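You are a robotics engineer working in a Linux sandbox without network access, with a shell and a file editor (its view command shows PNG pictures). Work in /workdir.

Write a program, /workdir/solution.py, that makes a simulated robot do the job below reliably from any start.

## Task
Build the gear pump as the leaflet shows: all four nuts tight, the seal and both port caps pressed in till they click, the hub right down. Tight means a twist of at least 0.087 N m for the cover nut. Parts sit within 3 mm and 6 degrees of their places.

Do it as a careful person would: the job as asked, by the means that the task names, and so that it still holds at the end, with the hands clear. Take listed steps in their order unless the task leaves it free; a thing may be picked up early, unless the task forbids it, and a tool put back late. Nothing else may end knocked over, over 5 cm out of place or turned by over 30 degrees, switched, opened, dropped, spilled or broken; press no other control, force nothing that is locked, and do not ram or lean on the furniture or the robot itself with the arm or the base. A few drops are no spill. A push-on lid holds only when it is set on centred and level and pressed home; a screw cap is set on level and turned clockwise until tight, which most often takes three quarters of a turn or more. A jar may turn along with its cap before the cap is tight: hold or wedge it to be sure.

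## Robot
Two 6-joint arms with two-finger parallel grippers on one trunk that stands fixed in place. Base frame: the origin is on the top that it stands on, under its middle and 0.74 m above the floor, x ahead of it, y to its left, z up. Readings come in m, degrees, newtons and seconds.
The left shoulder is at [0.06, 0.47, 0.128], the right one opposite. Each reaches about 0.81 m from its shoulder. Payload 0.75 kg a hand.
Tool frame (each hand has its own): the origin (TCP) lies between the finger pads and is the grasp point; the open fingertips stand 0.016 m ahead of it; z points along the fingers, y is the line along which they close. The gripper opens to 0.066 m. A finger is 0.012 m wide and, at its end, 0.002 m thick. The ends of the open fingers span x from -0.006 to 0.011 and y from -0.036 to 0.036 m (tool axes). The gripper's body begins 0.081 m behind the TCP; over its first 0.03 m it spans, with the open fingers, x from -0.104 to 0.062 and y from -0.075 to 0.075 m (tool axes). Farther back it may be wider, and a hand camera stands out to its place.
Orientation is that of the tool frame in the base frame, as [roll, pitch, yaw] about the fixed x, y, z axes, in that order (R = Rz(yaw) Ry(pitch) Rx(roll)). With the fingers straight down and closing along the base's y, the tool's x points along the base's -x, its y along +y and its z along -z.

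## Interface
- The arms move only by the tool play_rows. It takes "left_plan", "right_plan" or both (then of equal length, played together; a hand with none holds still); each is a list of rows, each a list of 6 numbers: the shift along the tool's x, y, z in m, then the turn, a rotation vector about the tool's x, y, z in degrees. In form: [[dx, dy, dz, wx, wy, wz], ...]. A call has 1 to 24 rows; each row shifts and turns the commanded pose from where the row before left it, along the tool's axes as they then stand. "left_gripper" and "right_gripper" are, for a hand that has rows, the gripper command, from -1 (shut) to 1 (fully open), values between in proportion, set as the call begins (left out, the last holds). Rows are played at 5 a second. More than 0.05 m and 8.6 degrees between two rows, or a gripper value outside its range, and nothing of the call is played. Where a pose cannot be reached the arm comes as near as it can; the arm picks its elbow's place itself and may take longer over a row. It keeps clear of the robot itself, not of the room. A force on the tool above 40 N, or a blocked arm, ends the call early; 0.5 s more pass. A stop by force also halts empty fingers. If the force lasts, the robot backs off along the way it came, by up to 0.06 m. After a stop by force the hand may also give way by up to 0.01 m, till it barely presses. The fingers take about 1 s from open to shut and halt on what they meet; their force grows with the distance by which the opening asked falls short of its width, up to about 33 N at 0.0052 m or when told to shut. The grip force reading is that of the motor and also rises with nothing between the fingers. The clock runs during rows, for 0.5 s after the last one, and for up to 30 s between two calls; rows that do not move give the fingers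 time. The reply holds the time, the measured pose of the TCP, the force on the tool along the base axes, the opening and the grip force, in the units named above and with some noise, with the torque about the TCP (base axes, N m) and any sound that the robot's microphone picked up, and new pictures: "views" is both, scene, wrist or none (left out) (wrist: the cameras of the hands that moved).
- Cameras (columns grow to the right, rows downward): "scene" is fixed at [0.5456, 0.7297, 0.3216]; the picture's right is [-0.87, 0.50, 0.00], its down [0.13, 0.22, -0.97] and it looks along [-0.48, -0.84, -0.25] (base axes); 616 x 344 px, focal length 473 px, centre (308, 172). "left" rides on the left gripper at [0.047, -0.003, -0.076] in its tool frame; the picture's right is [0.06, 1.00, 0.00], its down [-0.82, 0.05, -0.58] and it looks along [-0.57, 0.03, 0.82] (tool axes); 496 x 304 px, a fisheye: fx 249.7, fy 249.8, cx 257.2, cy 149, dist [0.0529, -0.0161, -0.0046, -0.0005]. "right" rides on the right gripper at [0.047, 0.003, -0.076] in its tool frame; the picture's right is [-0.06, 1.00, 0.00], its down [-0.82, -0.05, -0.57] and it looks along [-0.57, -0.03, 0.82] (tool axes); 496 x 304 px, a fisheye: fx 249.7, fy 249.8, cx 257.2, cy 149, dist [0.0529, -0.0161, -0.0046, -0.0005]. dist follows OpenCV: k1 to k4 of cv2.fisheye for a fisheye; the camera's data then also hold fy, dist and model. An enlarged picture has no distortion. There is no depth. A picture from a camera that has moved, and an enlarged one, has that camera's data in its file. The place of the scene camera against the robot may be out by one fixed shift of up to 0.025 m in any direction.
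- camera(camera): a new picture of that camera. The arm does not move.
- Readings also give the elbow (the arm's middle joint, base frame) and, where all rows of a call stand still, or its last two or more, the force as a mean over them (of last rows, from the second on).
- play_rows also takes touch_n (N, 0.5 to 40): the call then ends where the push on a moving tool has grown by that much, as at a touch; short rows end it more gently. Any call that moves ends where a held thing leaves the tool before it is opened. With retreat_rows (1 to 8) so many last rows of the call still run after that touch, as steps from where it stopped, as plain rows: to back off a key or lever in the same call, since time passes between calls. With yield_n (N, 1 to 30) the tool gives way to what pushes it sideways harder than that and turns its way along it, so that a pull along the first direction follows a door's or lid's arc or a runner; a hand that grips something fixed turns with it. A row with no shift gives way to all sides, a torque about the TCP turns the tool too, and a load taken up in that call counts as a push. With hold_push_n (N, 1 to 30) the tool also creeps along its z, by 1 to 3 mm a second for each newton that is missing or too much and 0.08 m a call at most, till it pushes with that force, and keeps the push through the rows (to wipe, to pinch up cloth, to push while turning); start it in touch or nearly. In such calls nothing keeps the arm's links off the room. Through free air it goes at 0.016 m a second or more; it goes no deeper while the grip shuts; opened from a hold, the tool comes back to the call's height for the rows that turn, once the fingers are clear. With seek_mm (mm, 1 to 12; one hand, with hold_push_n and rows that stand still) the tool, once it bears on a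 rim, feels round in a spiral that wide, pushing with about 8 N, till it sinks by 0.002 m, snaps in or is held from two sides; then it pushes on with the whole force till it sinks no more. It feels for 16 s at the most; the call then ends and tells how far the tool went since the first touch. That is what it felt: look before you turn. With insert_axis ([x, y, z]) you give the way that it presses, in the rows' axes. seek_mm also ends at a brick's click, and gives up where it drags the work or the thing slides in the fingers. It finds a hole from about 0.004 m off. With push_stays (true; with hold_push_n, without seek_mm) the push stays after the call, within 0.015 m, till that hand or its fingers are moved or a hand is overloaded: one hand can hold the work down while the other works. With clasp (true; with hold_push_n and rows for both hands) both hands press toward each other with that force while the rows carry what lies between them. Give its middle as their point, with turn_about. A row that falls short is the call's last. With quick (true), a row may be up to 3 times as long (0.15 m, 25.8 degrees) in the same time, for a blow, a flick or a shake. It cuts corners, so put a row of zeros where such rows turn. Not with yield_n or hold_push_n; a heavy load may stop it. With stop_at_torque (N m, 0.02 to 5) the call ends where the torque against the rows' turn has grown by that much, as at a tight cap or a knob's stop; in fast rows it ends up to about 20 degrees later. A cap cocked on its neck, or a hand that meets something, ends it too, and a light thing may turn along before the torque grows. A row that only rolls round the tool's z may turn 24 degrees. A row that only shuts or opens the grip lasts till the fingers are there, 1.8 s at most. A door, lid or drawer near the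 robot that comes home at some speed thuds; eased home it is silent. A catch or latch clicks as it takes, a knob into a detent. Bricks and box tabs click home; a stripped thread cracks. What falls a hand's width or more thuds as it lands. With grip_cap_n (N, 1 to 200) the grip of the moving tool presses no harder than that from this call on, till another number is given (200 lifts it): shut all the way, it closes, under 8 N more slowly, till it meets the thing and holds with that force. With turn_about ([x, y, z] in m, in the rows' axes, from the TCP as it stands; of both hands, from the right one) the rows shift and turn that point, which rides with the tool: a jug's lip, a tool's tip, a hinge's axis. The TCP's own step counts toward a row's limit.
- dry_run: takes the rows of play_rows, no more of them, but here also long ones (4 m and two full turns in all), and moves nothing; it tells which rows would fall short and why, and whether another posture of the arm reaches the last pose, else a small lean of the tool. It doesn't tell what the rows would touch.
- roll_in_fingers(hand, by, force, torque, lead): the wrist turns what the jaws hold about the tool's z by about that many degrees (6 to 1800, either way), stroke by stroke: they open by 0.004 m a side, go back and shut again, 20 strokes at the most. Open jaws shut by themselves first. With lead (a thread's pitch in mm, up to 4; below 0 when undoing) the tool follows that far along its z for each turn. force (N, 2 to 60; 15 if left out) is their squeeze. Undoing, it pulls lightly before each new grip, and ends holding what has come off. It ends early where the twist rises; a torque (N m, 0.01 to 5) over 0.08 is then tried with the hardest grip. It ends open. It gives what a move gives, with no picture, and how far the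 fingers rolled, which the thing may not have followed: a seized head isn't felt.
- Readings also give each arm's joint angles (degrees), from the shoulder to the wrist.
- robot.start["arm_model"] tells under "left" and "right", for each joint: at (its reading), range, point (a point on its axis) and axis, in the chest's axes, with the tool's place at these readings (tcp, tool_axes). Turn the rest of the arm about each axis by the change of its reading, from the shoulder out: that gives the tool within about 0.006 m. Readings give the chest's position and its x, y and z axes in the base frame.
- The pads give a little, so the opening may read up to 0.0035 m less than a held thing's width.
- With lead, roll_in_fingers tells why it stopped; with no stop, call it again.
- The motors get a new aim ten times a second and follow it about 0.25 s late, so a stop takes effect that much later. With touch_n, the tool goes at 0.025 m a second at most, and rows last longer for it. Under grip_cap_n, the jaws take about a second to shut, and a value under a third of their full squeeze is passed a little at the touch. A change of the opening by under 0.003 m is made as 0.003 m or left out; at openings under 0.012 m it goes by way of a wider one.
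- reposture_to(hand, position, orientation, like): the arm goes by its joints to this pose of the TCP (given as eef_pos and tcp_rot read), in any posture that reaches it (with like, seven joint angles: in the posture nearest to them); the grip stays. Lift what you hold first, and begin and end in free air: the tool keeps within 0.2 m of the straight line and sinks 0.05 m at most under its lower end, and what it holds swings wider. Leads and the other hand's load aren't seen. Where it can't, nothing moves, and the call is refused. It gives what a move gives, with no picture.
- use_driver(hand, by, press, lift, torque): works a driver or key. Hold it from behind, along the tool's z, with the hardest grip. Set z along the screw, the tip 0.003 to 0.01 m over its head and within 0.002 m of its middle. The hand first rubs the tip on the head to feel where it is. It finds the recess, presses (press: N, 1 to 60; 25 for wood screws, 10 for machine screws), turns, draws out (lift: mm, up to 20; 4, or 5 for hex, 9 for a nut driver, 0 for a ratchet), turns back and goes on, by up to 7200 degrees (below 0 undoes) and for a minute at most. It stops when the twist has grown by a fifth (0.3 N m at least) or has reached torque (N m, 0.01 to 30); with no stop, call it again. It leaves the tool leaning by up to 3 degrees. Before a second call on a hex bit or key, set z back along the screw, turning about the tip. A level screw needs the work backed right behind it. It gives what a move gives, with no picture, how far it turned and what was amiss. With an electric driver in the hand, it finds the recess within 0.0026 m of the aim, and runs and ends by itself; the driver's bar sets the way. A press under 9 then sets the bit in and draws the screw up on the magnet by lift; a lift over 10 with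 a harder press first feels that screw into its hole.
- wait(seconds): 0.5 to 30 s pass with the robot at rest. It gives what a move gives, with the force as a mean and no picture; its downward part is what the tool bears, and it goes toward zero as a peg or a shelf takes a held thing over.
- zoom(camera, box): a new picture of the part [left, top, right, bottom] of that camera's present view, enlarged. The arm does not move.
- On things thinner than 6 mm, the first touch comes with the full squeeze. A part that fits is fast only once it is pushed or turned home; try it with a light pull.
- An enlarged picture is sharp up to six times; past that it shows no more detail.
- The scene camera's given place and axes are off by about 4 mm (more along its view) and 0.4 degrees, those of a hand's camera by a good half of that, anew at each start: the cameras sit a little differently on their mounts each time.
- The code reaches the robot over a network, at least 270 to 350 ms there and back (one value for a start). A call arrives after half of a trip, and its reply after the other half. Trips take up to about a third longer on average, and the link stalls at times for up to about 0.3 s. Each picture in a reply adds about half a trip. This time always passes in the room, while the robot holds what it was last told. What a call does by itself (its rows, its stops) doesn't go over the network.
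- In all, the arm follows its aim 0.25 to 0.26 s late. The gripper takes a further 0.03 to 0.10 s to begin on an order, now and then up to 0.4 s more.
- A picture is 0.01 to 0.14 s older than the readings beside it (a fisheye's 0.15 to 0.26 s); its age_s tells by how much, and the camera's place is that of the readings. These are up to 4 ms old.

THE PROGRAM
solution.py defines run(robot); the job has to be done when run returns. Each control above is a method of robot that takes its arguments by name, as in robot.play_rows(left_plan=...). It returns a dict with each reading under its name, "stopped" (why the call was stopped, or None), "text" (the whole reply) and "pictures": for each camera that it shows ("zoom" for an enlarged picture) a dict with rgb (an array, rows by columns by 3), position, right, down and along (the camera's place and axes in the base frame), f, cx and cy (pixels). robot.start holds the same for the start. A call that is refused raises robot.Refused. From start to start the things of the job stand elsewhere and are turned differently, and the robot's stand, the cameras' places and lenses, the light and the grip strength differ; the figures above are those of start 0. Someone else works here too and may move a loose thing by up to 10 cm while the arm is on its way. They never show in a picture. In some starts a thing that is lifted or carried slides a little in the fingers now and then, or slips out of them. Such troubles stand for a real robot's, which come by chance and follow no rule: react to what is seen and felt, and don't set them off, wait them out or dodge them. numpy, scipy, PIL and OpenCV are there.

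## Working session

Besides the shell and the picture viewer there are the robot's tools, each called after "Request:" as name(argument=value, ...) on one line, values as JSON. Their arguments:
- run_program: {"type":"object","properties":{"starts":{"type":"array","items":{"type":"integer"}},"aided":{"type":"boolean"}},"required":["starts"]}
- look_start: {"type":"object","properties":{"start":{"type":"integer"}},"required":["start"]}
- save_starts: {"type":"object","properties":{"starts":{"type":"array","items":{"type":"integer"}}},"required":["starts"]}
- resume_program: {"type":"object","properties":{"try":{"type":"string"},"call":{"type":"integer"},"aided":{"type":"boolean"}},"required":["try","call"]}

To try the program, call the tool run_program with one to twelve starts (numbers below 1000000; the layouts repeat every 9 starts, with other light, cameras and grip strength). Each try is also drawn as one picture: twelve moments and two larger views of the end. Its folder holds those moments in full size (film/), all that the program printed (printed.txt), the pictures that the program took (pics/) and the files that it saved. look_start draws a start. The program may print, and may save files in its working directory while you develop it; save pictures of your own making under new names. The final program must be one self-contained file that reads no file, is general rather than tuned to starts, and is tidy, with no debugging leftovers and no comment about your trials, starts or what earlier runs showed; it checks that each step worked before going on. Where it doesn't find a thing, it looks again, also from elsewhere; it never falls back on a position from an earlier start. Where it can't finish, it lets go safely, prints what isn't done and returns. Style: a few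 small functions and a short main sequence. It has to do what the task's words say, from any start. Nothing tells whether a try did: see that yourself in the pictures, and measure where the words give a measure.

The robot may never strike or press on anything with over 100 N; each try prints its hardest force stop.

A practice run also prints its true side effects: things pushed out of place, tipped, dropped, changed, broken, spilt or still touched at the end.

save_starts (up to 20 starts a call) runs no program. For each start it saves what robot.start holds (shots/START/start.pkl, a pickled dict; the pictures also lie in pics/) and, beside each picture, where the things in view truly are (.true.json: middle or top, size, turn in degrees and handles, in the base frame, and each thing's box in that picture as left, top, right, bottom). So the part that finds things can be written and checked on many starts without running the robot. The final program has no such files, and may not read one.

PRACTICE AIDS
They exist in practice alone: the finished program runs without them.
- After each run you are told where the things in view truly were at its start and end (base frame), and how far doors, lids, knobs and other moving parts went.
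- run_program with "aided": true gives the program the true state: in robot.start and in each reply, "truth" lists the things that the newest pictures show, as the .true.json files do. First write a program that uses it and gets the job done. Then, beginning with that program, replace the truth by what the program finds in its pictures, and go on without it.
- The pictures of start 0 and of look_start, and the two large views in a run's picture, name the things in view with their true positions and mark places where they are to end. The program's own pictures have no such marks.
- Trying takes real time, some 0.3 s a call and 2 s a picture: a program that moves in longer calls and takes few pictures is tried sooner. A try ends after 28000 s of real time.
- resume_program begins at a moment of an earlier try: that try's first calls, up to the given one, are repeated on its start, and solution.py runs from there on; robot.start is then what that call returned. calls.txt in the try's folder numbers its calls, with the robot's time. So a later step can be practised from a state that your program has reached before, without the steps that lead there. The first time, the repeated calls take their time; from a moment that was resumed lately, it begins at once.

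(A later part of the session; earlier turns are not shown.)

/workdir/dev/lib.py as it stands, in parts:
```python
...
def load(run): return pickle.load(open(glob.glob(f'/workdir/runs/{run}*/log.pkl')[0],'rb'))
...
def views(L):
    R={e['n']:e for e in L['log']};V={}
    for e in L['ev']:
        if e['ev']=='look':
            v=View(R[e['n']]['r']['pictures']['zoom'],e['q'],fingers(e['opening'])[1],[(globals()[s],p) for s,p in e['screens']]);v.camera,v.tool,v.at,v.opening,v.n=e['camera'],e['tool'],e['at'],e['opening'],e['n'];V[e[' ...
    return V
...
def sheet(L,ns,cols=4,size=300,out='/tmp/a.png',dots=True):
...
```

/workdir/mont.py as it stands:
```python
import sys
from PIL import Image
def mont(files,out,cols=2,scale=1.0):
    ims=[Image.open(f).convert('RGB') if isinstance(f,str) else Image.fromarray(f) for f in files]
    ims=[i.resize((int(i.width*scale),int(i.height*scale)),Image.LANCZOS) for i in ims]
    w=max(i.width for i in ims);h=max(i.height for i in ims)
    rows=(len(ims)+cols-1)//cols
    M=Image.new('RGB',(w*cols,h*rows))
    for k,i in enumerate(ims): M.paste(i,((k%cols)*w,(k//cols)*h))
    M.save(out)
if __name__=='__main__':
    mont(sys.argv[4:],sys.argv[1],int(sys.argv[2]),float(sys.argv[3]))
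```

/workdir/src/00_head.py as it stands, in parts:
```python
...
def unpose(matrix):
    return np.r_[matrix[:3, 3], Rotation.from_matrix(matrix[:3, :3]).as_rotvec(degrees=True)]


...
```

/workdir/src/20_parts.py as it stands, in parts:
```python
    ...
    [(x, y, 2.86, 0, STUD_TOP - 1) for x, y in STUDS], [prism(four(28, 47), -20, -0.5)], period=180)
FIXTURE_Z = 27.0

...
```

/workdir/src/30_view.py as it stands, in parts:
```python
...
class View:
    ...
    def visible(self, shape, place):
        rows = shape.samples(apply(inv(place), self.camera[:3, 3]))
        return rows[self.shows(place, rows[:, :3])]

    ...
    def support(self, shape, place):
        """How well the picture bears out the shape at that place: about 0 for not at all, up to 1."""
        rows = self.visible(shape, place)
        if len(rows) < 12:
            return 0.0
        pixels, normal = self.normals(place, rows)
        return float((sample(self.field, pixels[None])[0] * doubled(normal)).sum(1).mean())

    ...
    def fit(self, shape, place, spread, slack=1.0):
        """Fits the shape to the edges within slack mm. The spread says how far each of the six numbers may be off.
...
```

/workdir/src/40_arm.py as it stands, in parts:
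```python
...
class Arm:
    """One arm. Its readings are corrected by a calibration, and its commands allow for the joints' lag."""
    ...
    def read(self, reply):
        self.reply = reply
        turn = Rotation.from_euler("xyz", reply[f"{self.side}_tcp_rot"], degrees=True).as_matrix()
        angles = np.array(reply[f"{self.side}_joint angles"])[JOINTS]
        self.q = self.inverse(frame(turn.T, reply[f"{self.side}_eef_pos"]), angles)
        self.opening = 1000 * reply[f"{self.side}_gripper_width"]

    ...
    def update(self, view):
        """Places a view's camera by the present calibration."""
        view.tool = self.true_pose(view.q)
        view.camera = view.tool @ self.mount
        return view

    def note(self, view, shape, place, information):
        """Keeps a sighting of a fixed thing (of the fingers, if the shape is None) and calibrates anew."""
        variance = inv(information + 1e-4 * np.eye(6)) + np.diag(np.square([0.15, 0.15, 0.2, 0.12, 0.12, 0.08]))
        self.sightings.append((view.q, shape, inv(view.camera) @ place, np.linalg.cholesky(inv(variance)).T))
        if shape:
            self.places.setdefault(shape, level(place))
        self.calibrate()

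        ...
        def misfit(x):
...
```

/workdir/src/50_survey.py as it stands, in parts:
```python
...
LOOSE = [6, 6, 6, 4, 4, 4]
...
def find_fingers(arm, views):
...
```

```bash
cd /workdir && sed -n '/PICK/,$p' runs/012_start0/trace.txt | sed 's/  */ /g; s/\[ /[/g; s/ \]/]/g' | cut -c1-150 | grep -v ' look ' 
```

```text
PICK dowel
 16 t35.2 r mv [13.6 -232.9 77.3] err [-0.8 1.2 2.6] [0.1 0.1 -0.2] F [-0.1, 1.6, 2.3] w 66.0 
 fit@17 DOWEL [11.2 -232.2 4.2 0. 0. 0.4] d [0.1 -0.3 -0.1 0. 0. 0.] sup 0.62
 18 grip 22.0 -> w 22.3 f 0.1 [13.2 -232.9 77.7]
 20 t42.9 r ARR [11.2 -230.2 55.2] err [0.6 0.7 0.2] [-0.1 0. -0.1] F [1.4, 1.3, 2.0] w 22.3 
 21 t45.9 r mv [11.2 -230.2 36.2] err [0.5 0.7 0.3] [-0.1 -0.1 -0.4] F [0.5, 1.4, 2.6] w 22.3 
 fit@22 DOWEL [11.7 -232. 3.8 0. -0.1 0.4] d [0.5 0.2 -0.4 0. -0.1 0.] sup 0.57
 23 grip 0.0 -> w 6.4 f 33.4 [11.9 -230.6 35.1]
held [1.63 -0.76 -46.88 -0.05 0.21 90.8]
held [1.63 -0. -46.88 0.08 0.08 90.8]
 fit@24 DOWEL [11.8 -232.1 3.4 0.1 0.2 0.4] d [-0.2 0.1 -0.8 0.1 0.3 0.] sup 0.53
 25 t51.3 r mv [11.2 -230.2 61.2] err [-0.3 -0.5 -1.3] [-0.4 0.1 0.1] F [-0.1, -0.6, -3.4] w 6.4 
 fit@26 DOWEL [10.8 -232.6 28.2 -0.2 0.2 0.9] d [-0.1 0.1 -0.7 0.1 0.2 0.] sup 0.46
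INSERT dowel
 28 t60.3 r mv [123.1 27.2 77.7] err [1.4 -0.8 -1.2] [-0.2 0. -0.4] F [0.0, 1.4, 2.2] w 6.4 
 fit@29 DOWEL [124.4 24.4 44.8 -0.4 0.2 0.4] d [-0. -0.2 -0.8 -0.2 0.1 0.] sup 0.48
 fit@30 FIXTURE [103. 25.7 26.8 0.1 -0.2 0.4] d [0.3 0.3 0.1 0.1 -0.2 -0.] sup 0.85
 34 t74.9 r ARR [123.1 27.2 59.7] err [-0.1 0.5 0.5] [0.3 -0.2 0.1] F [-0.1, 0.4, 2.5] w 6.4 
 35 t77.7 r mv [123.1 27.2 51.7] err [0.1 0.6 -0.1] [0.2 -0.3 0.] F [0.8, 0.9, 1.5] w 6.4 
 36 t79.6 r mv [123.1 27.2 47.7] err [0.4 0.4 -0.2] [0.3 -0.4 -0.] F [1.8, 1.3, 2.2] w 6.4 
 37 t81.6 r mv [123.1 27.2 47.7] err [0.3 0.2 -3.] [0.1 0. -0.3] F [1.2, 0.3, 10.5] w 6.4 {'push': 10}
part at [20.76 0.26 -12.95 0.05 0.04 0.08]
 39 t83.5 r mv [123.4 27.5 44.7] err [-0.1 0.1 -0.] [-0. 0. -0.1] F [1.6, -2.4, 3.1] w 6.4 
 40 grip 16.0 -> w 16.6 f 0.0 [123.2 27.7 42.8]
 41 t87.7 r mv [123.1 27.2 110.] err [-2.1 -0.8 -1.3] [-0.1 -0. 0.4] F [-0.7, -0.5, -4.3] w 16.6 
 42 t89.4 r mv [102.6 0.4 110.] err [-1.4 0.7 -0.3] [0.1 -0. 0.1] F [1.4, 8.7, 0.3] w 66.0 
 fit@43 DOWEL [123.1 25.6 12.3 -0.4 -0. 0.8] d [-0.1 0. -4.5 -0.4 -0. 0.] sup 0.48
seen [20.44 0.04 -14.49 -0.44 -0.05 0.41]
 fit@43 FIXTURE [102.6 25.5 26.8 -0.1 -0.1 0.3] d [-0.1 0. 0.1 -0.1 -0.1 -0.1] sup 0.87
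PICK dowel
 44 t95.0 r mv [13.2 -168.4 77.3] err [-0.4 0.2 0.3] [0.4 0.1 -0.4] F [-0.6, 0.6, 2.5] w 66.0 
 fit@45 DOWEL [10.3 -168.7 4. 0. -0. 0.4] d [0.1 -0.3 -0.2 0. -0. 0.] sup 0.6
 46 grip 22.0 -> w 22.3 f 0.1 [11.9 -169.6 76.]
 47 t100.2 r ARR [10.3 -166.7 55.] err [0.6 -0.7 -0.9] [0. -0. 0.] F [1.1, -0.7, 1.4] w 22.3 
 48 t103.3 r mv [10.3 -166.7 36.] err [-0.1 0.6 0.7] [0.2 -0.2 -0.2] F [-0.2, 1.5, 1.7] w 22.3 
 fit@49 DOWEL [10.7 -168.7 3.6 0. -0.1 0.4] d [0.4 0.1 -0.5 0. -0.1 0.] sup 0.5
 50 grip 0.0 -> w 6.4 f 32.4 [10.2 -165.6 36.4]
held [3.43 -0.01 -48.29 -0.53 -0.29 90.55]
held [3.43 -0. -48.29 -0.42 -0.41 90.55]
 fit@51 DOWEL [10.4 -168.9 3.4 -0.1 -0.3 0.4] d [0.1 -0.1 -0.7 -0.1 -0.2 0.] sup 0.35
 52 t108.9 r mv [10.3 -166.7 61.] err [-0.4 -0.7 -1.1] [0.1 -0.1 -0.1] F [0.3, 0.9, -3.1] w 6.4 
 fit@53 DOWEL [10.1 -170.6 27. -0.2 -0.3 0.4] d [0.1 0.2 -0.6 0.2 -0.2 0.] sup 0.48
INSERT dowel
 55 t116.6 r mv [82.1 28.4 79.1] err [1.6 0.8 -0.2] [0.1 -0.2 0.1] F [-0.3, 0.1, 1.8] w 6.4 
 fit@56 DOWEL [83.9 26.2 45.5 0.2 -0.2 0.7] d [0. 0.1 -1. 0.1 0. 0.] sup 0.46
 fit@57 FIXTURE [102.3 25. 26.4 -0. -0.1 0.4] d [-0.4 -0.4 -0.3 -0. -0.1 -0.] sup 0.85
 59 t124.2 r ARR [82.1 28.4 61.1] err [0.2 0.1 0.4] [0.1 -0.1 -0.2] F [0.6, 0.2, 1.7] w 6.4 
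 60 t127.1 r mv [82.1 28.4 53.1] err [-0.3 0.6 -0.] [0.1 -0.1 -0.3] F [0.4, 1.7, 2.4] w 6.4 
 61 t128.9 r mv [82.1 28.4 49.1] err [-0.4 0.2 1.] [0.2 -0.1 -0.3] F [0.1, 0.3, 2.1] w 6.4 
 62 t130.9 r mv [82.1 28.4 49.1] err [-0.3 -0.1 -2.5] [-0.1 -0.1 -0.5] F [1.2, 0.0, 10.0] w 6.4 {'push': 10}
part at [-20.8 -0.15 -12.49 -0.11 -0.12 -0.34]
 64 t132.8 r mv [81.8 28.3 46.6] err [0. -0.1 -0.1] [0.1 -0.1 -0.1] F [0.1, 0.5, 5.4] w 6.4 
 65 grip 16.0 -> w 16.6 f 0.0 [81.1 28. 45.1]
 66 t137.2 r mv [82.1 28.4 110.] err [-3. -0.4 -2.4] [-0.1 -0.2 0.4] F [-1.2, -0.6, -3.4] w 16.6 
 67 t138.9 r mv [102.6 0.4 110.] err [-0.2 0.4 -0.7] [0.3 -0.2 -0.1] F [0.2, 6.8, 0.6] w 65.3 
 fit@68 DOWEL [82. 25.3 11.4 -1.2 -0.7 0.6] d [-0.1 0. -5.4 -1.2 -0.7 0.] sup 0.53
seen [-20.62 0.04 -15.39 -1.18 -0.67 0.16]
 fit@68 FIXTURE [102.4 25.5 27. -0. -0.1 0.4] d [-0.3 0.1 0.2 -0. -0.1 0.] sup 0.87
PICK plate
 69 t144.9 r mv [167.1 -284.9 44.5] err [0.1 0.2 0.7] [0.5 -0.4 -0.] F [-0.4, 0.5, 3.3] w 65.3 
 fit@70 PLATE [168.2 -285.9 17. 0.4 -0.2 0.2] d [0.1 0. 1. 0.4 -0.2 0.2] sup 0.98
 71 grip 66.0 -> w 65.3 f 0.0 [167.2 -284.9 45.]
 73 t152.0 r ARR [168.2 -283.9 23.5] err [0.3 0.1 0.] [0.4 -0.1 -0.2] F [0.4, -1.1, 2.3] w 65.3 
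 74 t154.0 r mv [168.2 -283.9 16.] err [0.5 0.3 0.2] [0.3 -0.1 -0.3] F [2.0, 0.5, 2.1] w 65.3 
 fit@75 PLATE [168.9 -285.5 16.7 0.4 -0.3 0.1] d [0.7 0.4 -0.2 -0. -0.2 -0.] sup 0.96
 76 grip 0.0 -> w 55.9 f 32.9 [168.3 -284. 15.9]
held [1.83 -0.11 -14.98 0.24 0.21 90.3]
held [1.83 -0. -14.98 0.22 0.22 90.]
 fit@77 PLATE [168.3 -285.5 16.7 0.3 -0.6 0.] d [-0. 0.4 -0.3 -0.1 -0.4 0.1] sup 0.96
 78 t159.8 r mv [168.2 -283.9 41.] err [-1.7 -1.1 -2.] [0. 0.2 -0.1] F [-0.1, -0.1, -6.0] w 55.9 
 fit@79 PLATE [166.5 -286.6 39.6 0.4 -0.2 0.3] d [0. 0.3 -0.3 0.1 -0.4 0.1] sup 0.95
INSERT plate
 80 t166.0 r mv [102.6 27.2 103.7] err [0.4 -1.4 -1.6] [-0.4 -0.1 -0.1] F [0.7, 0.1, 1.1] w 55.9 
 fit@81 PLATE [103. 24.4 102.8 -0.3 -0.8 0.3] d [-0. 0.3 -0.4 0.1 -0.7 0.1] sup 0.92
 fit@82 FIXTURE [102.5 25.1 26.8 -0. 0. 0.3] d [-0.1 -0.3 0. -0. 0. -0.1] sup 0.99
 85 t177.1 r ARR [102.6 27.2 90.7] err [-0. -0.1 -1.1] [-0.1 -0. -0.] F [0.9, 1.8, 0.7] w 55.9 
 86 t180.0 r mv [102.6 27.2 82.7] err [-0.4 -0. 0.6] [0. -0. -0.1] F [0.1, 0.6, 0.1] w 55.9 
 87 t182.4 r mv [102.6 27.2 72.7] err [-0.2 -0. 0.1] [0. -0.1 -0.2] F [0.6, -0.3, 0.7] w 55.9 
 88 t184.9 r mv [102.6 27.2 62.7] err [-0.2 0.1 0.] [-0.2 -0.1 -0.3] F [0.2, 0.5, 0.4] w 55.9 
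 89 t187.3 r mv [102.6 27.2 52.7] err [-0.2 -0.1 0.1] [-0.1 -0. -0.3] F [0.4, 0.9, 0.8] w 55.9 
 90 t189.8 r mv [102.6 27.2 42.7] err [0. 0.2 0.9] [-0.1 -0.2 -0.3] F [1.1, -0.3, 0.7] w 55.9 
 91 t192.2 r mv [102.6 27.2 32.7] err [-0. -0. 0.] [-0. -0.1 -0.4] F [0.3, 1.9, 1.0] w 55.9 
 92 t194.1 r mv [102.6 27.2 27.7] err [-0.1 0.5 0.6] [-0.1 -0.1 -0.3] F [0.7, -0.4, 1.4] w 55.9 
part at [-0.09 0.5 2.59 -0.1 -0.11 -0.28]
 94 grip 64.0 -> w 63.7 f 0.1 [102.5 28.4 27.9]
 95 t199.5 r mv [102.6 27.2 110.] err [-1.5 -0.2 -0.2] [-0.2 -0.1 -0.] F [0.2, -0.3, -2.6] w 63.7 
 96 t201.1 r mv [102.6 0.4 110.] err [1. 0.4 2.5] [0.1 -0.1 -0.2] F [-0.7, 6.8, 0.0] w 63.7 
 fit@97 PLATE [102.2 26. 27.8 0.5 -0.4 0.4] d [-0.5 0.6 1.1 0.5 -0.4 -0.] sup 0.67
seen [-0.47 0.56 1.07 0.49 -0.42 -0.03]
 fit@97 FIXTURE [102.4 25.7 27.1 -0. -0.2 0.4] d [-0.2 0.3 0.4 -0. -0.2 -0.] sup 0.86
PICK case
 98 t206.1 r mv [257.1 -116.9 44.5] err [1.4 0.8 3.3] [0.6 -0.2 -0.] F [-1.3, 1.3, 2.2] w 63.7 
 fit@99 CASE [259.7 -117.4 -0.4 0.2 -0.1 -1.4] d [0. 0.5 -0.4 0.2 -0.1 -1.4] sup 0.99
 100 grip 66.0 -> w 63.7 f 0.0 [258.5 -116.3 47.5]
 103 t216.4 r ARR [259.7 -115.4 22.1] err [0.8 0.3 0.3] [0.1 -0.1 0.] F [0.8, 0.7, 2.7] w 63.7 
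 104 t219.4 r mv [259.7 -115.4 3.6] err [0. 0.4 0.2] [0.1 -0.1 -0.1] F [0.5, -0.5, 3.5] w 63.7 
 fit@105 CASE [260.1 -117.7 -0.7 0.3 -0.3 -1.4] d [0.4 -0.2 -0.3 0.1 -0.1 0.] sup 0.98
 106 grip 0.0 -> w 55.9 f 33.0 [259.7 -115.1 3.6]
held [2.29 -0.02 -19.98 0.21 0.16 90.06]
held [2.29 -0. -19.98 0.18 0.18 90.]
 fit@107 CASE [259.7 -117.7 -0.8 0.2 -0.4 -1.4] d [0.1 -0.2 -0.4 0.1 -0.3 0.] sup 0.98
 108 t225.2 r mv [259.7 -115.4 28.6] err [-1.4 -1. -3.5] [-0.2 0.1 -0.] F [0.6, -0.1, -5.3] w 55.9 
 fit@109 CASE [258.3 -118.9 20.7 0.1 -0.3 -1.4] d [0.1 -0.2 -0.4 0.1 -0.3 0.] sup 0.97
INSERT case
 110 t230.7 r mv [102.6 27.7 108.7] err [-1.1 -0.6 -2.1] [-0.3 -0.1 0.] F [-0.2, 0.4, 1.2] w 55.9 
 fit@111 CASE [101.6 24.6 102.2 -0.2 -0.4 0.5] d [0.1 -0.2 -0.5 0.2 -0.3 0.1] sup 0.96
 fit@112 FIXTURE [102.6 25.4 26.8 0. 0. 0.4] d [0. 0. 0. 0. 0. -0.] sup 0.0
 115 t241.9 r ARR [102.6 27.7 95.7] err [-0.4 -0.3 -0.9] [-0.2 -0.1 0.2] F [1.4, 1.3, 0.7] w 55.9 
 116 t244.7 r mv [102.6 27.7 87.7] err [-0.4 0.5 -0.3] [-0.1 -0.1 0.1] F [-0.2, 0.7, 0.9] w 55.9 
 117 t247.2 r mv [102.6 27.7 77.7] err [-0.2 0. 0.] [-0. -0.1 0.1] F [0.8, 0.1, 0.7] w 55.9 
 118 t249.7 r mv [102.6 27.7 67.7] err [-0.4 -0.1 -0.9] [-0.2 -0.1 -0.1] F [-0.5, -1.1, 0.1] w 55.9 
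 119 t252.2 r mv [102.6 27.7 57.7] err [-0.4 0.6 -0.4] [-0.2 -0.1 -0.3] F [1.3, 0.8, -0.2] w 55.9 
 120 t254.6 r mv [102.6 27.7 47.7] err [-0.2 0. -0.1] [-0.2 -0.1 -0.3] F [0.0, -1.0, 0.3] w 55.9 
 121 t257.1 r mv [102.6 27.7 37.7] err [0.1 -0.3 -1.6] [-0.1 -0.2 -0.3] F [0.1, 1.0, -0.8] w 55.9 
 122 t258.8 r mv [102.6 27.7 34.7] err [-0. 0.7 0.6] [0.1 -0.2 -0.3] F [0.7, -1.6, 4.3] w 55.9 
 123 t260.6 r mv [102.6 27.7 34.7] err [-0.1 0.6 0.5] [0.1 0. -0.4] F [0.3, 3.0, 10.1] w 55.9 {'push': 5}
part at [-0.1 0.64 4.47 0.14 0.02 -0.43]
 125 t262.5 r mv [102.5 28.4 35.2] err [0.1 0.1 -0.] [0. 0. 0.] F [1.6, 1.9, 4.1] w 55.9 
 126 grip 64.0 -> w 63.7 f 0.0 [102.6 28.9 35.1]
 127 t267.2 r mv [102.6 27.7 110.] err [-0.5 -0.1 -0.9] [-0.2 -0.1 0.4] F [-0.1, 1.2, -2.5] w 63.7 
 128 t268.9 r mv [102.6 0.4 110.] err [0.5 1. 1.5] [0.1 -0.2 0.4] F [0.8, 8.8, 0.7] w 63.7 
 fit@129 CASE [102.3 26.3 31.1 1.2 -0.1 0.2] d [-0.3 0.9 0.3 1.2 -0.1 -0.2] sup 0.7
seen [-0.32 0.88 4.34 1.17 -0.09 -0.18]
 fit@129 FIXTURE [102.5 25.6 27. -0.1 -0.2 0.3] d [-0.1 0.2 0.3 -0.1 -0.2 -0.] sup 0.85
PICK drive
 130 t274.9 r mv [62.8 -264.8 109.6] err [-0.5 0.8 1.6] [0.3 -0.3 -0.1] F [0.6, 0.3, 2.4] w 63.7 
 fit@131 DRIVE [62.3 -264.7 4.4 -0.2 -0.1 0.2] d [-0. -0.4 0.1 -0.2 -0.1 -0.1] sup 0.84
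 132 grip 26.0 -> w 25.8 f 0.1 [61.9 -263.8 110.3]
 134 t282.5 r ARR [62.3 -262.7 87.7] err [-0.3 0.7 1.5] [0.1 0.1 -0.1] F [1.0, 1.0, 2.1] w 25.8 
 135 t287.0 r mv [62.3 -262.7 52.4] err [-0.1 1.8 1.7] [0.2 0.1 -0.3] F [-1.4, 0.8, 3.4] w 25.8 
 fit@136 DRIVE [63.1 -264.1 4.3 -0.3 -0.1 0.1] d [0.8 0.6 -0. -0.1 -0.1 -0.2] sup 0.76
 137 grip 0.0 -> w 11.0 f 32.7 [63. -261.2 53.5]
held [3.66 -0.74 -65.06 -0.31 -0.25 90.43]
held [3.66 -0. -65.06 -0.28 -0.28 90.43]
 fit@138 DRIVE [63. -264.1 4.3 -0.3 0. 0.2] d [-0.1 0.6 -0.1 -0.1 0.1 -0.1] sup 0.69
 139 t292.5 r mv [62.3 -262.7 77.4] err [-0.6 -0.6 -0.6] [-0.2 -0. -0.3] F [-0.4, 0.5, -4.7] w 11.0 
 fit@140 DRIVE [61.9 -265.9 27.4 -0. -0.2 -0.] d [0.2 1.3 -0.3 0.5 -0.2 -0.2] sup 0.69
INSERT drive
 142 t301.0 r mv [102.7 15.4 100.9] err [0.5 -0.1 0.8] [0.1 0.2 -0.2] F [1.1, 0.7, 1.2] w 11.0 
 fit@143 DRIVE [103.3 13.3 52.2 0.6 -0. 0.2] d [0.2 1.4 -0.4 0.6 -0.2 0.] sup 0.62
 fit@144 FIXTURE [102.6 25.5 26.6 -0. -0.1 0.4] d [0. 0.1 -0.1 -0. -0.1 -0.] sup 0.82
 146 t308.7 r ARR [102.7 15.4 87.9] err [0.2 -0.3 0.9] [-0.1 -0.1 0.3] F [0.6, -0.5, 0.1] w 11.0 
 147 t311.5 r mv [102.7 15.4 79.9] err [-0.3 0.5 0.6] [-0.1 -0.2 0.3] F [-0.5, -0.1, 0.9] w 11.0 
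 148 t314.0 r mv [102.7 15.4 69.9] err [0. -0.1 1.3] [-0.1 -0.2 0.2] F [0.3, 0.3, 1.1] w 11.0 
 149 t315.8 r mv [102.7 15.4 65.9] err [-0.2 0.1 1.6] [-0.3 -0.2 0.2] F [0.1, -0.5, 1.8] w 11.0 
 150 t317.4 r mv [102.7 15.4 65.9] err [-0.1 0.1 1.4] [-0.1 -0.2 0.2] F [1.3, 0.9, 9.0] w 11.0 {'push': 5}
part at [0.05 -13.41 -8.6 -0.12 -0.21 0.18]
 152 t319.4 r mv [102.6 15.5 67.2] err [-0.1 0.1 -0.] [-0. 0. 0.] F [-0.2, -7.1, -1.5] w 11.0 
 153 grip 20.0 -> w 20.0 f 0.0 [103. 16.2 67.8]
 154 t323.1 r mv [102.7 15.4 110.] err [-1.3 -0.2 0.1] [-0.2 -0.2 0.3] F [1.1, -0.7, -3.0] w 20.0 
 155 t324.6 r mv [102.6 0.4 110.] err [-3.3 1.9 1.5] [0.1 -0. 0.6] F [0.3, 8.5, 1.4] w 66.0 
 fit@156 DRIVE [102.5 12. 18.3 -0.1 -0.2 0.6] d [-0.2 -0.1 1.6 -0.1 -0.2 0.3] sup 0.78
seen [-0.21 -13.47 -8.45 -0.13 -0.18 0.26]
 fit@156 FIXTURE [102.6 25.4 26.6 -0.1 -0.2 0.3] d [-0.1 -0. -0.1 -0.1 -0.2 -0.1] sup 0.86
PICK idler
 157 t329.4 r mv [62.4 -200.3 75.3] err [1. 2.1 2.9] [0.2 -0.1 -0.2] F [0.9, 0.2, 1.9] w 66.0 
 fit@158 IDLER [61.3 -199.2 4. -0.5 -0. 0.2] d [-0.1 -0.3 -0.3 -0.5 -0. -0.2] sup 0.8
 159 grip 26.0 -> w 26.0 f 0.1 [62.7 -198.8 77.3]
 162 t339.3 r ARR [61.3 -197.2 53.] err [0.3 0.1 0.4] [0. -0. 0.1] F [1.4, 1.1, 2.1] w 26.0 
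 163 t341.8 r mv [61.3 -197.2 40.] err [-0.1 0.7 0.] [0.3 -0.1 -0.] F [0.7, 0.8, 2.1] w 26.0 
 fit@164 IDLER [61.5 -199. 3.3 -0.6 -0.1 0.3] d [0.3 0.2 -0.7 -0.1 -0.1 0.1] sup 0.72
 165 grip 0.0 -> w 10.8 f 33.0 [61.3 -197.7 38.7]
held [1.44 -0.01 -50.7 -0.23 -0.34 90.21]
held [1.44 -0. -50.7 -0.29 -0.29 90.21]
 fit@166 IDLER [61.6 -199.3 3.1 -0.8 -0.4 0.3] d [0.3 -0.1 -0.9 -0.3 -0.4 0.1] sup 0.72
 167 t347.2 r mv [61.3 -197.2 65.] err [-1. -1.4 -1.4] [-0. 0.1 0.] F [0.8, -0.5, -4.1] w 10.8 
 fit@168 IDLER [60.6 -200. 28. -0.6 -0.3 0.2] d [0.3 -0. -0.9 -0.2 -0.4 -0.] sup 0.73
INSERT idler
 170 t355.3 r mv [102.8 40. 86.5] err [-1.2 -0.2 -0.8] [-0.1 0.3 -0.1] F [-0.7, 0.2, 1.3] w 10.8 
 fit@171 IDLER [101.5 38.3 50.2 -0.5 -0.2 -14.9] d [0.4 -0.1 -0.8 -0.3 -0.5 -0.2] sup 0.71
 fit@172 FIXTURE [102.3 25.3 26.4 0.1 -0. 0.2] d [-0.3 -0.1 -0.4 0.1 -0. -0.2] sup 0.8
 174 t363.0 r ARR [102.8 40. 73.5] err [0.3 0.7 0.2] [-0. -0. -0.] F [0.4, 0.9, 0.1] w 10.8 
 175 t365.9 r mv [102.8 40. 65.5] err [0.5 1.4 7.1] [0.3 0. -0.1] F [0.9, 1.9, 11.8] w 10.8 
 177 t368.4 r mv [102.8 40. 75.5] err [-0. 0.5 1.3] [-0.1 0. -0.1] F [-0.1, -1.5, -4.1] w 10.8 
 179 t375.3 r ARR [104.1 40. 73.5] err [0.1 0.7 -0.1] [0.1 -0.1 -0.1] F [-0.3, 0.1, 0.5] w 10.8 
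 180 t378.2 r mv [104.1 40. 65.5] err [-0.2 1.6 7.1] [0.5 -0.3 -0.2] F [-0.8, 1.4, 11.9] w 10.8 
 182 t380.8 r mv [102.8 40. 75.5] err [-0. 0.8 1.5] [0.2 -0.3 -0.1] F [1.1, -4.4, -2.9] w 10.8 
 184 t387.7 r ARR [102.2 41.1 73.5] err [-0. 0.2 -0.8] [-0.1 0. 0.1] F [0.9, 1.0, 2.0] w 10.8 
 185 t390.5 r mv [102.2 41.1 65.5] err [0.6 -0.2 6.5] [-0. -0.1 0.] F [0.8, -2.2, 10.0] w 10.8 
 187 t393.1 r mv [102.8 40. 75.5] err [-1. -0.5 -3.2] [-0.2 0. -0.1] F [-0.2, 0.7, -3.9] w 10.8 
 188 t396.5 r ARR [102.2 38.9 73.5] err [0.5 0.3 -0.2] [-0.1 -0.1 0.] F [0.4, 0.1, 1.6] w 10.8 
 189 t399.4 r mv [102.2 38.9 65.5] err [-0. 0.5 -0.7] [-0. -0. -0.1] F [0.5, -0.3, 0.6] w 10.8 
 190 t401.7 r mv [102.8 40. 56.5] err [-0.1 -0.2 -0.5] [-0.1 -0.2 -0.1] F [0.2, 0.3, 1.2] w 10.8 
part at [-0.02 13.13 -5.49 -0.03 -0.17 -15.07]
 192 grip 20.0 -> w 19.6 f 0.0 [106.3 38.7 56.]
 193 t406.3 r mv [102.8 40. 110.] err [-1.1 0.4 -1.8] [0.1 -0.1 -0.1] F [0.3, 0.7, -3.5] w 20.0 
 194 t408.1 r mv [102.6 0.4 110.] err [0.4 0.3 0.3] [0.2 -0.3 0.] F [0.0, 9.3, 0.4] w 66.0 
 fit@195 IDLER [102.4 38.6 19.9 0.2 -0.3 -14.7] d [-0.1 -0.2 3.2 0.2 -0.2 -0.1] sup 0.8
seen [-0.14 13.22 -6.84 0.18 -0.25 -15.07]
 fit@195 FIXTURE [102.5 25.5 27.2 -0.2 -0.3 0.3] d [-0.1 0.1 0.5 -0.2 -0.3 -0.1] sup 0.83
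PICK plate
 196 t412.9 r mv [167. -152.9 44.5] err [2.1 -0. 2.3] [0.6 -0.4 -0.3] F [1.0, 0.5, 2.5] w 66.0 
 fit@197 PLATE [168.4 -152.4 15.6 0.2 -0.1 2.7] d [-0.1 0.4 -0.4 0.2 -0.1 -1.3] sup 0.98
 198 grip 66.0 -> w 66.0 f 0.0 [169. -153.2 46.3]
 200 t420.3 r ARR [168.3 -150.4 22.1] err [0.3 0.7 0.7] [0.2 -0.2 -0.3] F [1.1, 0.1, 2.8] w 66.0 
 201 t422.3 r mv [168.3 -150.4 14.6] err [0.7 0.6 1.4] [0.2 -0.2 -0.3] F [1.4, 0.4, 2.6] w 66.0 
 fit@202 PLATE [168.9 -152. 14.9 0.3 -0.3 2.6] d [0.6 0.4 -0.7 0. -0.1 -0.2] sup 0.96
 203 grip 0.0 -> w 55.9 f 32.9 [169. -150.1 15.7]
held [2.34 -0.69 -16.1 -0.04 0. 90.23]
held [2.34 -0. -16.1 -0.02 -0.02 90.]
 fit@204 PLATE [169. -152.1 14.8 0.4 -0.4 2.6] d [-0. 0.3 -0.8 0.2 -0.2 0.1] sup 0.96
 205 t428.1 r mv [168.3 -150.4 39.6] err [-1.3 -1. -2.4] [-0.1 0.2 -0.4] F [-0.3, 0.0, -5.6] w 55.9 
 fit@206 PLATE [167. -153.5 36.4 0.1 0.1 2.5] d [0. 0.3 -0.7 0.2 -0.1 0.1] sup 0.95
INSERT plate
 207 t433.1 r mv [102.6 27.8 112.9] err [-1.2 -0.3 -3.6] [-0.6 0. 0.3] F [0.1, -1.8, -1.0] w 55.9 
 fit@208 PLATE [101.4 25.4 108.5 -0.4 -0.2 0.8] d [-0. 0.3 -0.7 0.2 -0.3 0.2] sup 0.9
 fit@209 FIXTURE [102.6 25.4 26.8 0. 0. 0.4] d [0. 0. 0. 0. 0. -0.] sup 0.0
 212 t444.1 r ARR [102.6 27.8 99.9] err [-0.1 0.8 0.3] [-0.1 -0.2 0.2] F [-0.1, 0.4, -0.2] w 55.9 
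 213 t447.0 r mv [102.6 27.8 91.9] err [-0.5 1.4 1.] [0. -0.2 0.1] F [0.7, 1.2, 1.6] w 55.9 
 214 t449.4 r mv [102.6 27.8 81.9] err [-0.4 0.4 1.1] [-0.1 -0.2 -0.] F [1.0, -0.4, 0.5] w 55.9 
 215 t451.9 r mv [102.6 27.8 71.9] err [-0.5 0.4 0.2] [-0.1 -0.3 -0.1] F [-0.6, -0.4, 0.9] w 55.9 
 216 t454.4 r mv [102.6 27.8 61.9] err [-0.4 0.6 0.3] [-0.1 -0.3 -0.2] F [0.9, 0.1, 1.7] w 55.9 
 217 t456.7 r mv [102.6 27.8 52.9] err [-0.2 0.5 0.7] [-0.2 -0.3 -0.3] F [0.6, 0.2, 0.6] w 55.9 
part at [-0.25 0.54 26.71 -0.21 -0.32 -0.34]
 219 grip 64.0 -> w 63.7 f 0.0 [102.5 29.4 53.1]
 220 t461.3 r mv [102.6 27.8 110.] err [-1.9 1.2 -0.5] [-0.2 -0.1 0.] F [0.8, 1.2, -3.4] w 63.7 
 221 t462.9 r mv [102.6 0.4 110.] err [-0.1 2.1 1.2] [0. -0.2 -0.1] F [-0.1, 8.8, 0.2] w 63.7 
 fit@222 PLATE [101.7 26.1 50.7 1.1 -0.5 0.5] d [-0.9 0.7 -0. 1.1 -0.5 0.1] sup 0.68
seen [-0.91 0.68 23.98 1.06 -0.46 0.11]
 fit@222 FIXTURE [102.1 25.5 26.6 -0.3 -0.2 0.3] d [-0.5 0.1 -0.2 -0.3 -0.2 -0.1] sup 0.85
 224 t471.3 r mv [300. -430. 200.] err [-5. 4.4 2.5] [0.9 -0.9 0.2] F [-4.0, 0.5, -2.2] w 63.7 
```

```bash
cd /workdir && python3 - <<'E'
exec(open('/workdir/dev/lib.py').read())
L=load('012');sheet(L,[17,24,29,43,81,82,131,143,158,171,176,195],4,330)
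E
```

```text
(no output)
```

View /tmp/a.png

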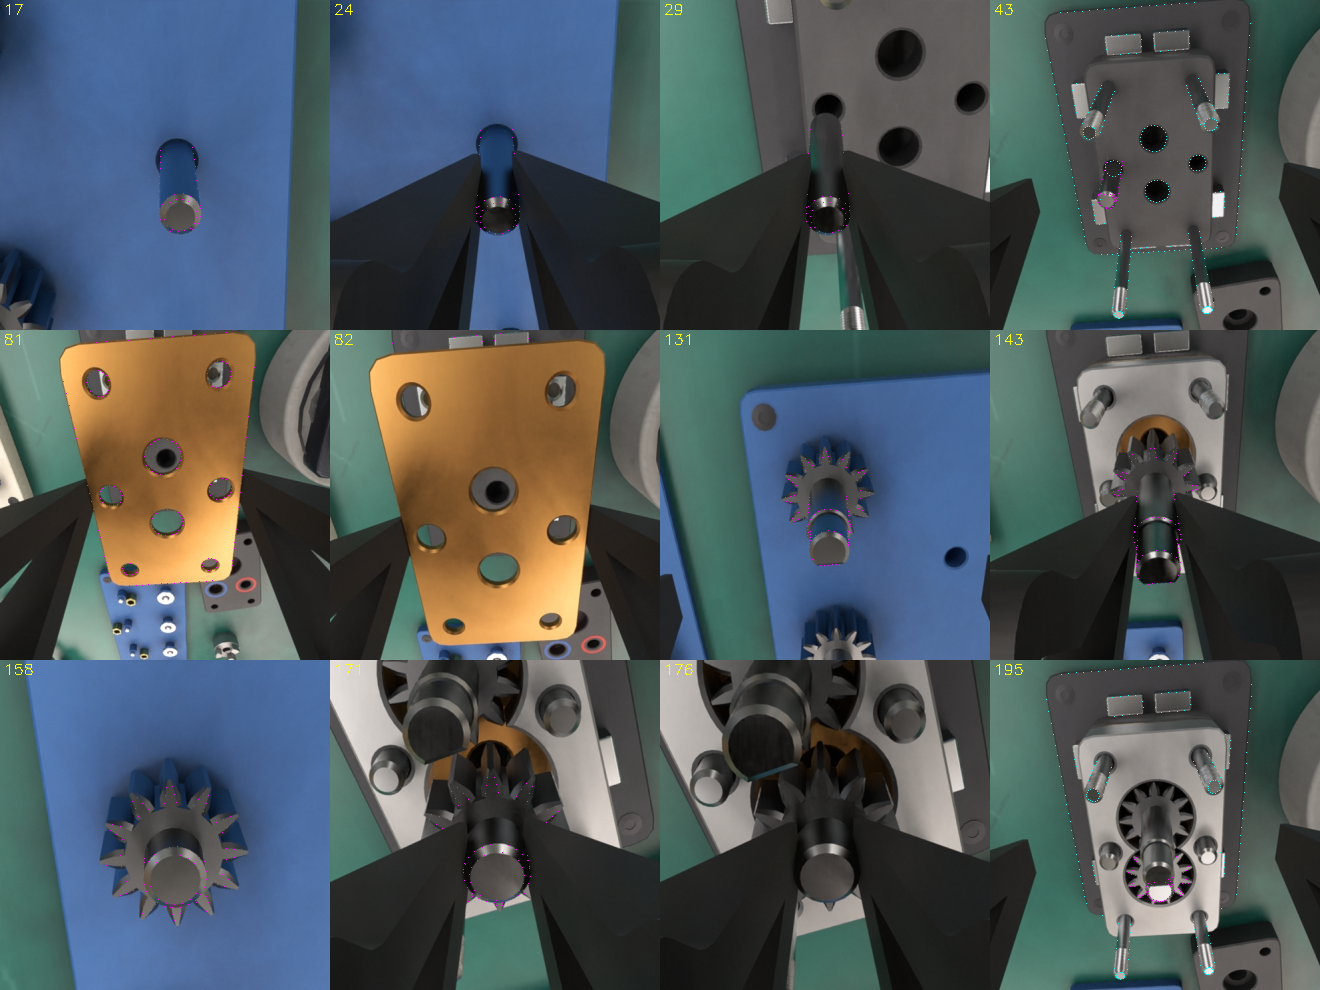

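```bash
cd /workdir && sed -i 's/^FIXTURE_Z = 27.0/FIXTURE_Z = 30.0/' src/20_parts.py && cat >> dev/lib.py <<'E'
def recal(L,side,V,good=0.7,verbose=True,start=None,skip=()):
    class Rb: start=L['start']
    arm=Arm(Rb,side);mine=[e['n'] for e in L['ev'] if e['ev']=='look' and e['side']==side];arm.opening=V[mine[0]].opening
    find_fingers(arm,[V[n] for n in mine[:3]]);done=set();cal=arm.calibrate;k=0;arm.ns=[]
    for e in L['ev'][::1]:
        if e['ev']!='fit' or e['n'] not in mine or (e['n'],e['shape']) in done or e['n'] in skip or not e['shape'].endswith(('FIXTURE','TRAY')): continue
        v=V[e['n']];S=globals()[e['shape']];v.camera,v.tool=e['camera'],e['tool']
        if v.support(S,e['place'])<good or len(v.visible(S,e['place']))<100: continue
        done.add((e['n'],e['shape']));P,I=v.fit(S,e['place'],LOOSE);k+=1;arm.calibrate=cal if k<3 else (lambda:0);arm.note(v,S,P,I);arm.ns.append(e['n'])
    cal();cal()
    if verbose: print(side,arm.offset,round(arm.lift,1),unpose(inv(arm.given_mount)@arm.mount),{n:unpose(p)[[0,1,2,5]] for n in globals() for s,p in arm.places.items() if globals()[n] is s and n.isupper()})
    arm.shift={}
    for n in mine:
        old=next(e for e in L['ev'] if e['ev']=='look' and e['n']==n)['camera'];arm.update(V[n]);D=arm.shift[n]=V[n].camera@inv(old);V[n].screens=[(s,D@p) for s,p in V[n].screens]
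    return arm
E
cat > dev/s3.py <<'E'
exec(open('/workdir/dev/lib.py').read())
L=load('012');V=views(L);arm=recal(L,'right',V)
for n,r in zip(arm.ns,arm.misfit[13+len(arm.places):].reshape(-1,6)[3:]): print(n,r.round(1),end='; ')
print()
for e in L['ev']:
    if e['ev']=='fit' and e['n']>16 and e['shape']!='FIXTURE' and e['spread'][0]>=1:
        v=V[e['n']];S=globals()[e['shape']];P,I=v.fit(S,arm.shift[e['n']]@e['place'],[3,3,3,1,1,3]);print(e['n'],e['shape'],unpose(P).round(1),'sd',np.sqrt(np.diag(inv(I+1e-2*np.eye(6))))[:5],round(v.support(S,P),2))
E
python3 dev/s3.py | sed 's/  */ /g'
```

```text
right [ 0. -0.24 -0.99 4.29 1.16 0.62] -0.2 [-1.62 1.51 -3.55 0.56 0.29 0.2 ] {'FIXTURE': array([101.59, 22.19, 30.05, 0.91]), 'GEAR_TRAY': array([ 37.11, -206.51, -0.04, 0.93])}
5 [-1. 0.3 -5.8 -0.3 1.2 -0.6]; 7 [ 4.6 -0.3 -1.9 -1.1 0.1 -1.6]; 9 [-3.3 0.2 1. -1.3 -1.3 -0.4]; 11 [ 2.6 0.3 0.3 -0.5 1.5 -0.3]; 13 [-0.9 1.1 1.2 0.2 -0.3 0.5]; 15 [ 0. -0. 0. 2.2 0.8 0.3]; 30 [-3.8 -1.9 -1.7 -0.9 1. -0. ]; 43 [0.2 0.4 0.3 0.4 0.1 0.3]; 57 [-1. 1.3 0.7 -0.2 0.2 -0. ]; 68 [ 1.5 -0. -0.3 0. 0.3 -0.4]; 97 [ 1.3 -1.2 -1.2 -0.1 0.7 -0.2]; 144 [-1.4 -0.8 0.4 -0.1 0.3 0.1]; 156 [-0. 0.9 1.2 0.4 0.7 0.6]; 172 [-0.9 -0.8 0.2 -0.7 -0.5 1.3]; 195 [ 0.4 0. -1.6 1.7 1.5 0.4]; 222 [3.3 0.1 1.3 2.3 1.2 0.3]; 
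17 DOWEL [ 11.7 -236.3 3.9 0.1 0.1 0.9] sd [0.09 0.85 0.8 1.06 0.13] 0.63
22 DOWEL [ 12.4 -235.9 3.4 -0. -0. 0.9] sd [0.09 0.75 0.51 0.88 0.13] 0.56
24 DOWEL [ 12.4 -236.1 3.5 0.1 0.3 0.9] sd [0.1 0.86 0.56 0.94 0.14] 0.54
26 DOWEL [ 11.4 -236.3 27.9 -0.1 0.3 1.4] sd [0.1 0.83 0.57 0.93 0.13] 0.51
29 DOWEL [123.7 21.8 46.9 -0.8 0.3 0.9] sd [0.1 0.88 0.59 0.97 0.13] 0.49
45 DOWEL [ 10.6 -172.3 3.5 0.2 0.1 0.9] sd [0.09 0.88 0.8 1.07 0.14] 0.59
49 DOWEL [ 11.2 -172. 3.2 0.1 -0. 0.9] sd [0.09 0.78 0.53 0.91 0.14] 0.54
51 DOWEL [ 11. -172.4 3.5 0.1 -0.3 0.9] sd [0.09 0.88 0.63 1. 0.14] 0.41
53 DOWEL [ 10.5 -174.3 27.2 -0.1 -0.2 1. ] sd [0.09 0.8 0.6 0.9 0.13] 0.49
56 DOWEL [83.4 23.8 47.5 0.1 -0.1 1.2] sd [0.09 0.81 0.59 0.92 0.13] 0.47
70 PLATE [ 165.7 -289.6 17.5 0.6 -0.5 0.7] sd [0.02 0.03 0.09 0.14 0.27] 0.98
75 PLATE [ 166.4 -289.3 17.6 0.4 -0.5 0.6] sd [0.03 0.03 0.07 0.11 0.22] 0.96
77 PLATE [ 165.8 -289.4 17.6 0.4 -0.6 0.5] sd [0.03 0.03 0.07 0.12 0.22] 0.96
79 PLATE [ 164.1 -290.3 40.2 0.5 -0.2 0.8] sd [0.03 0.03 0.07 0.11 0.22] 0.95
81 PLATE [102.4 21.3 106.3 -0.2 -0.8 0.9] sd [0.03 0.03 0.07 0.12 0.23] 0.92
99 CASE [ 257.5 -120.7 2.2 0.4 -0.2 -0.9] sd [0.07 0.06 0.09 0.14 0.25] 0.99
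105 CASE [ 258. -121. 2.3 0.4 -0.3 -0.9] sd [0.05 0.04 0.06 0.09 0.18] 0.98
107 CASE [ 257.6 -121. 2.3 0.3 -0.3 -0.9] sd [0.05 0.04 0.06 0.09 0.18] 0.98
109 CASE [ 256.1 -122.3 23.6 0.2 -0.2 -0.9] sd [0.05 0.04 0.06 0.09 0.18] 0.97
111 CASE [101.1 21.6 105.7 -0.1 -0.3 1. ] sd [0.05 0.04 0.06 0.1 0.18] 0.96
131 DRIVE [ 61.8 -268.9 4.3 -0.2 0. 0.8] sd [0.09 0.15 0.58 0.11 0.09] 0.84
136 DRIVE [ 62.7 -268.5 4.5 -0.4 -0.1 0.6] sd [0.1 0.11 0.3 0.13 0.09] 0.76
138 DRIVE [ 62.6 -268.5 4.5 -0.3 0.1 0.7] sd [0.15 0.12 0.32 0.14 0.12] 0.69
140 DRIVE [ 61.6 -270.1 27.2 -0.1 -0.1 0.4] sd [0.15 0.12 0.32 0.14 0.13] 0.69
143 DRIVE [102.5 10.1 55.3 0.6 0.1 0.8] sd [0.15 0.13 0.31 0.15 0.12] 0.62
158 IDLER [ 60.9 -203.7 4.2 -0.9 -0. 0.7] sd [0.13 0.19 0.39 0.19 0.19] 0.81
164 IDLER [ 61.3 -203.4 4. -0.8 -0.1 0.8] sd [0.13 0.18 0.26 0.19 0.19] 0.73
166 IDLER [ 61.4 -203.7 4.1 -0.8 -0.4 0.7] sd [0.18 0.26 0.29 0.29 0.25] 0.74
168 IDLER [ 60.3 -204.4 28.8 -0.6 -0.3 0.7] sd [0.19 0.26 0.29 0.29 0.26] 0.74
171 IDLER [101. 35.5 53.5 -0.4 -0.1 -14.3] sd [0.18 0.26 0.29 0.28 0.24] 0.68
197 PLATE [ 166.7 -156.4 17.4 0.5 -0.3 3.2] sd [0.02 0.03 0.1 0.15 0.27] 0.98
202 PLATE [ 167.3 -156.1 17.1 0.4 -0.4 3. ] sd [0.03 0.03 0.07 0.12 0.22] 0.96
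204 PLATE [ 167.4 -156.1 17.1 0.5 -0.3 3.1] sd [0.03 0.03 0.07 0.12 0.22] 0.96
206 PLATE [ 165.4 -157.5 38.5 0.1 0.2 3. ] sd [0.03 0.03 0.07 0.12 0.22] 0.95
208 PLATE [100.9 22.3 112. -0.3 -0.2 1.4] sd [0.03 0.03 0.07 0.12 0.23] 0.9
```

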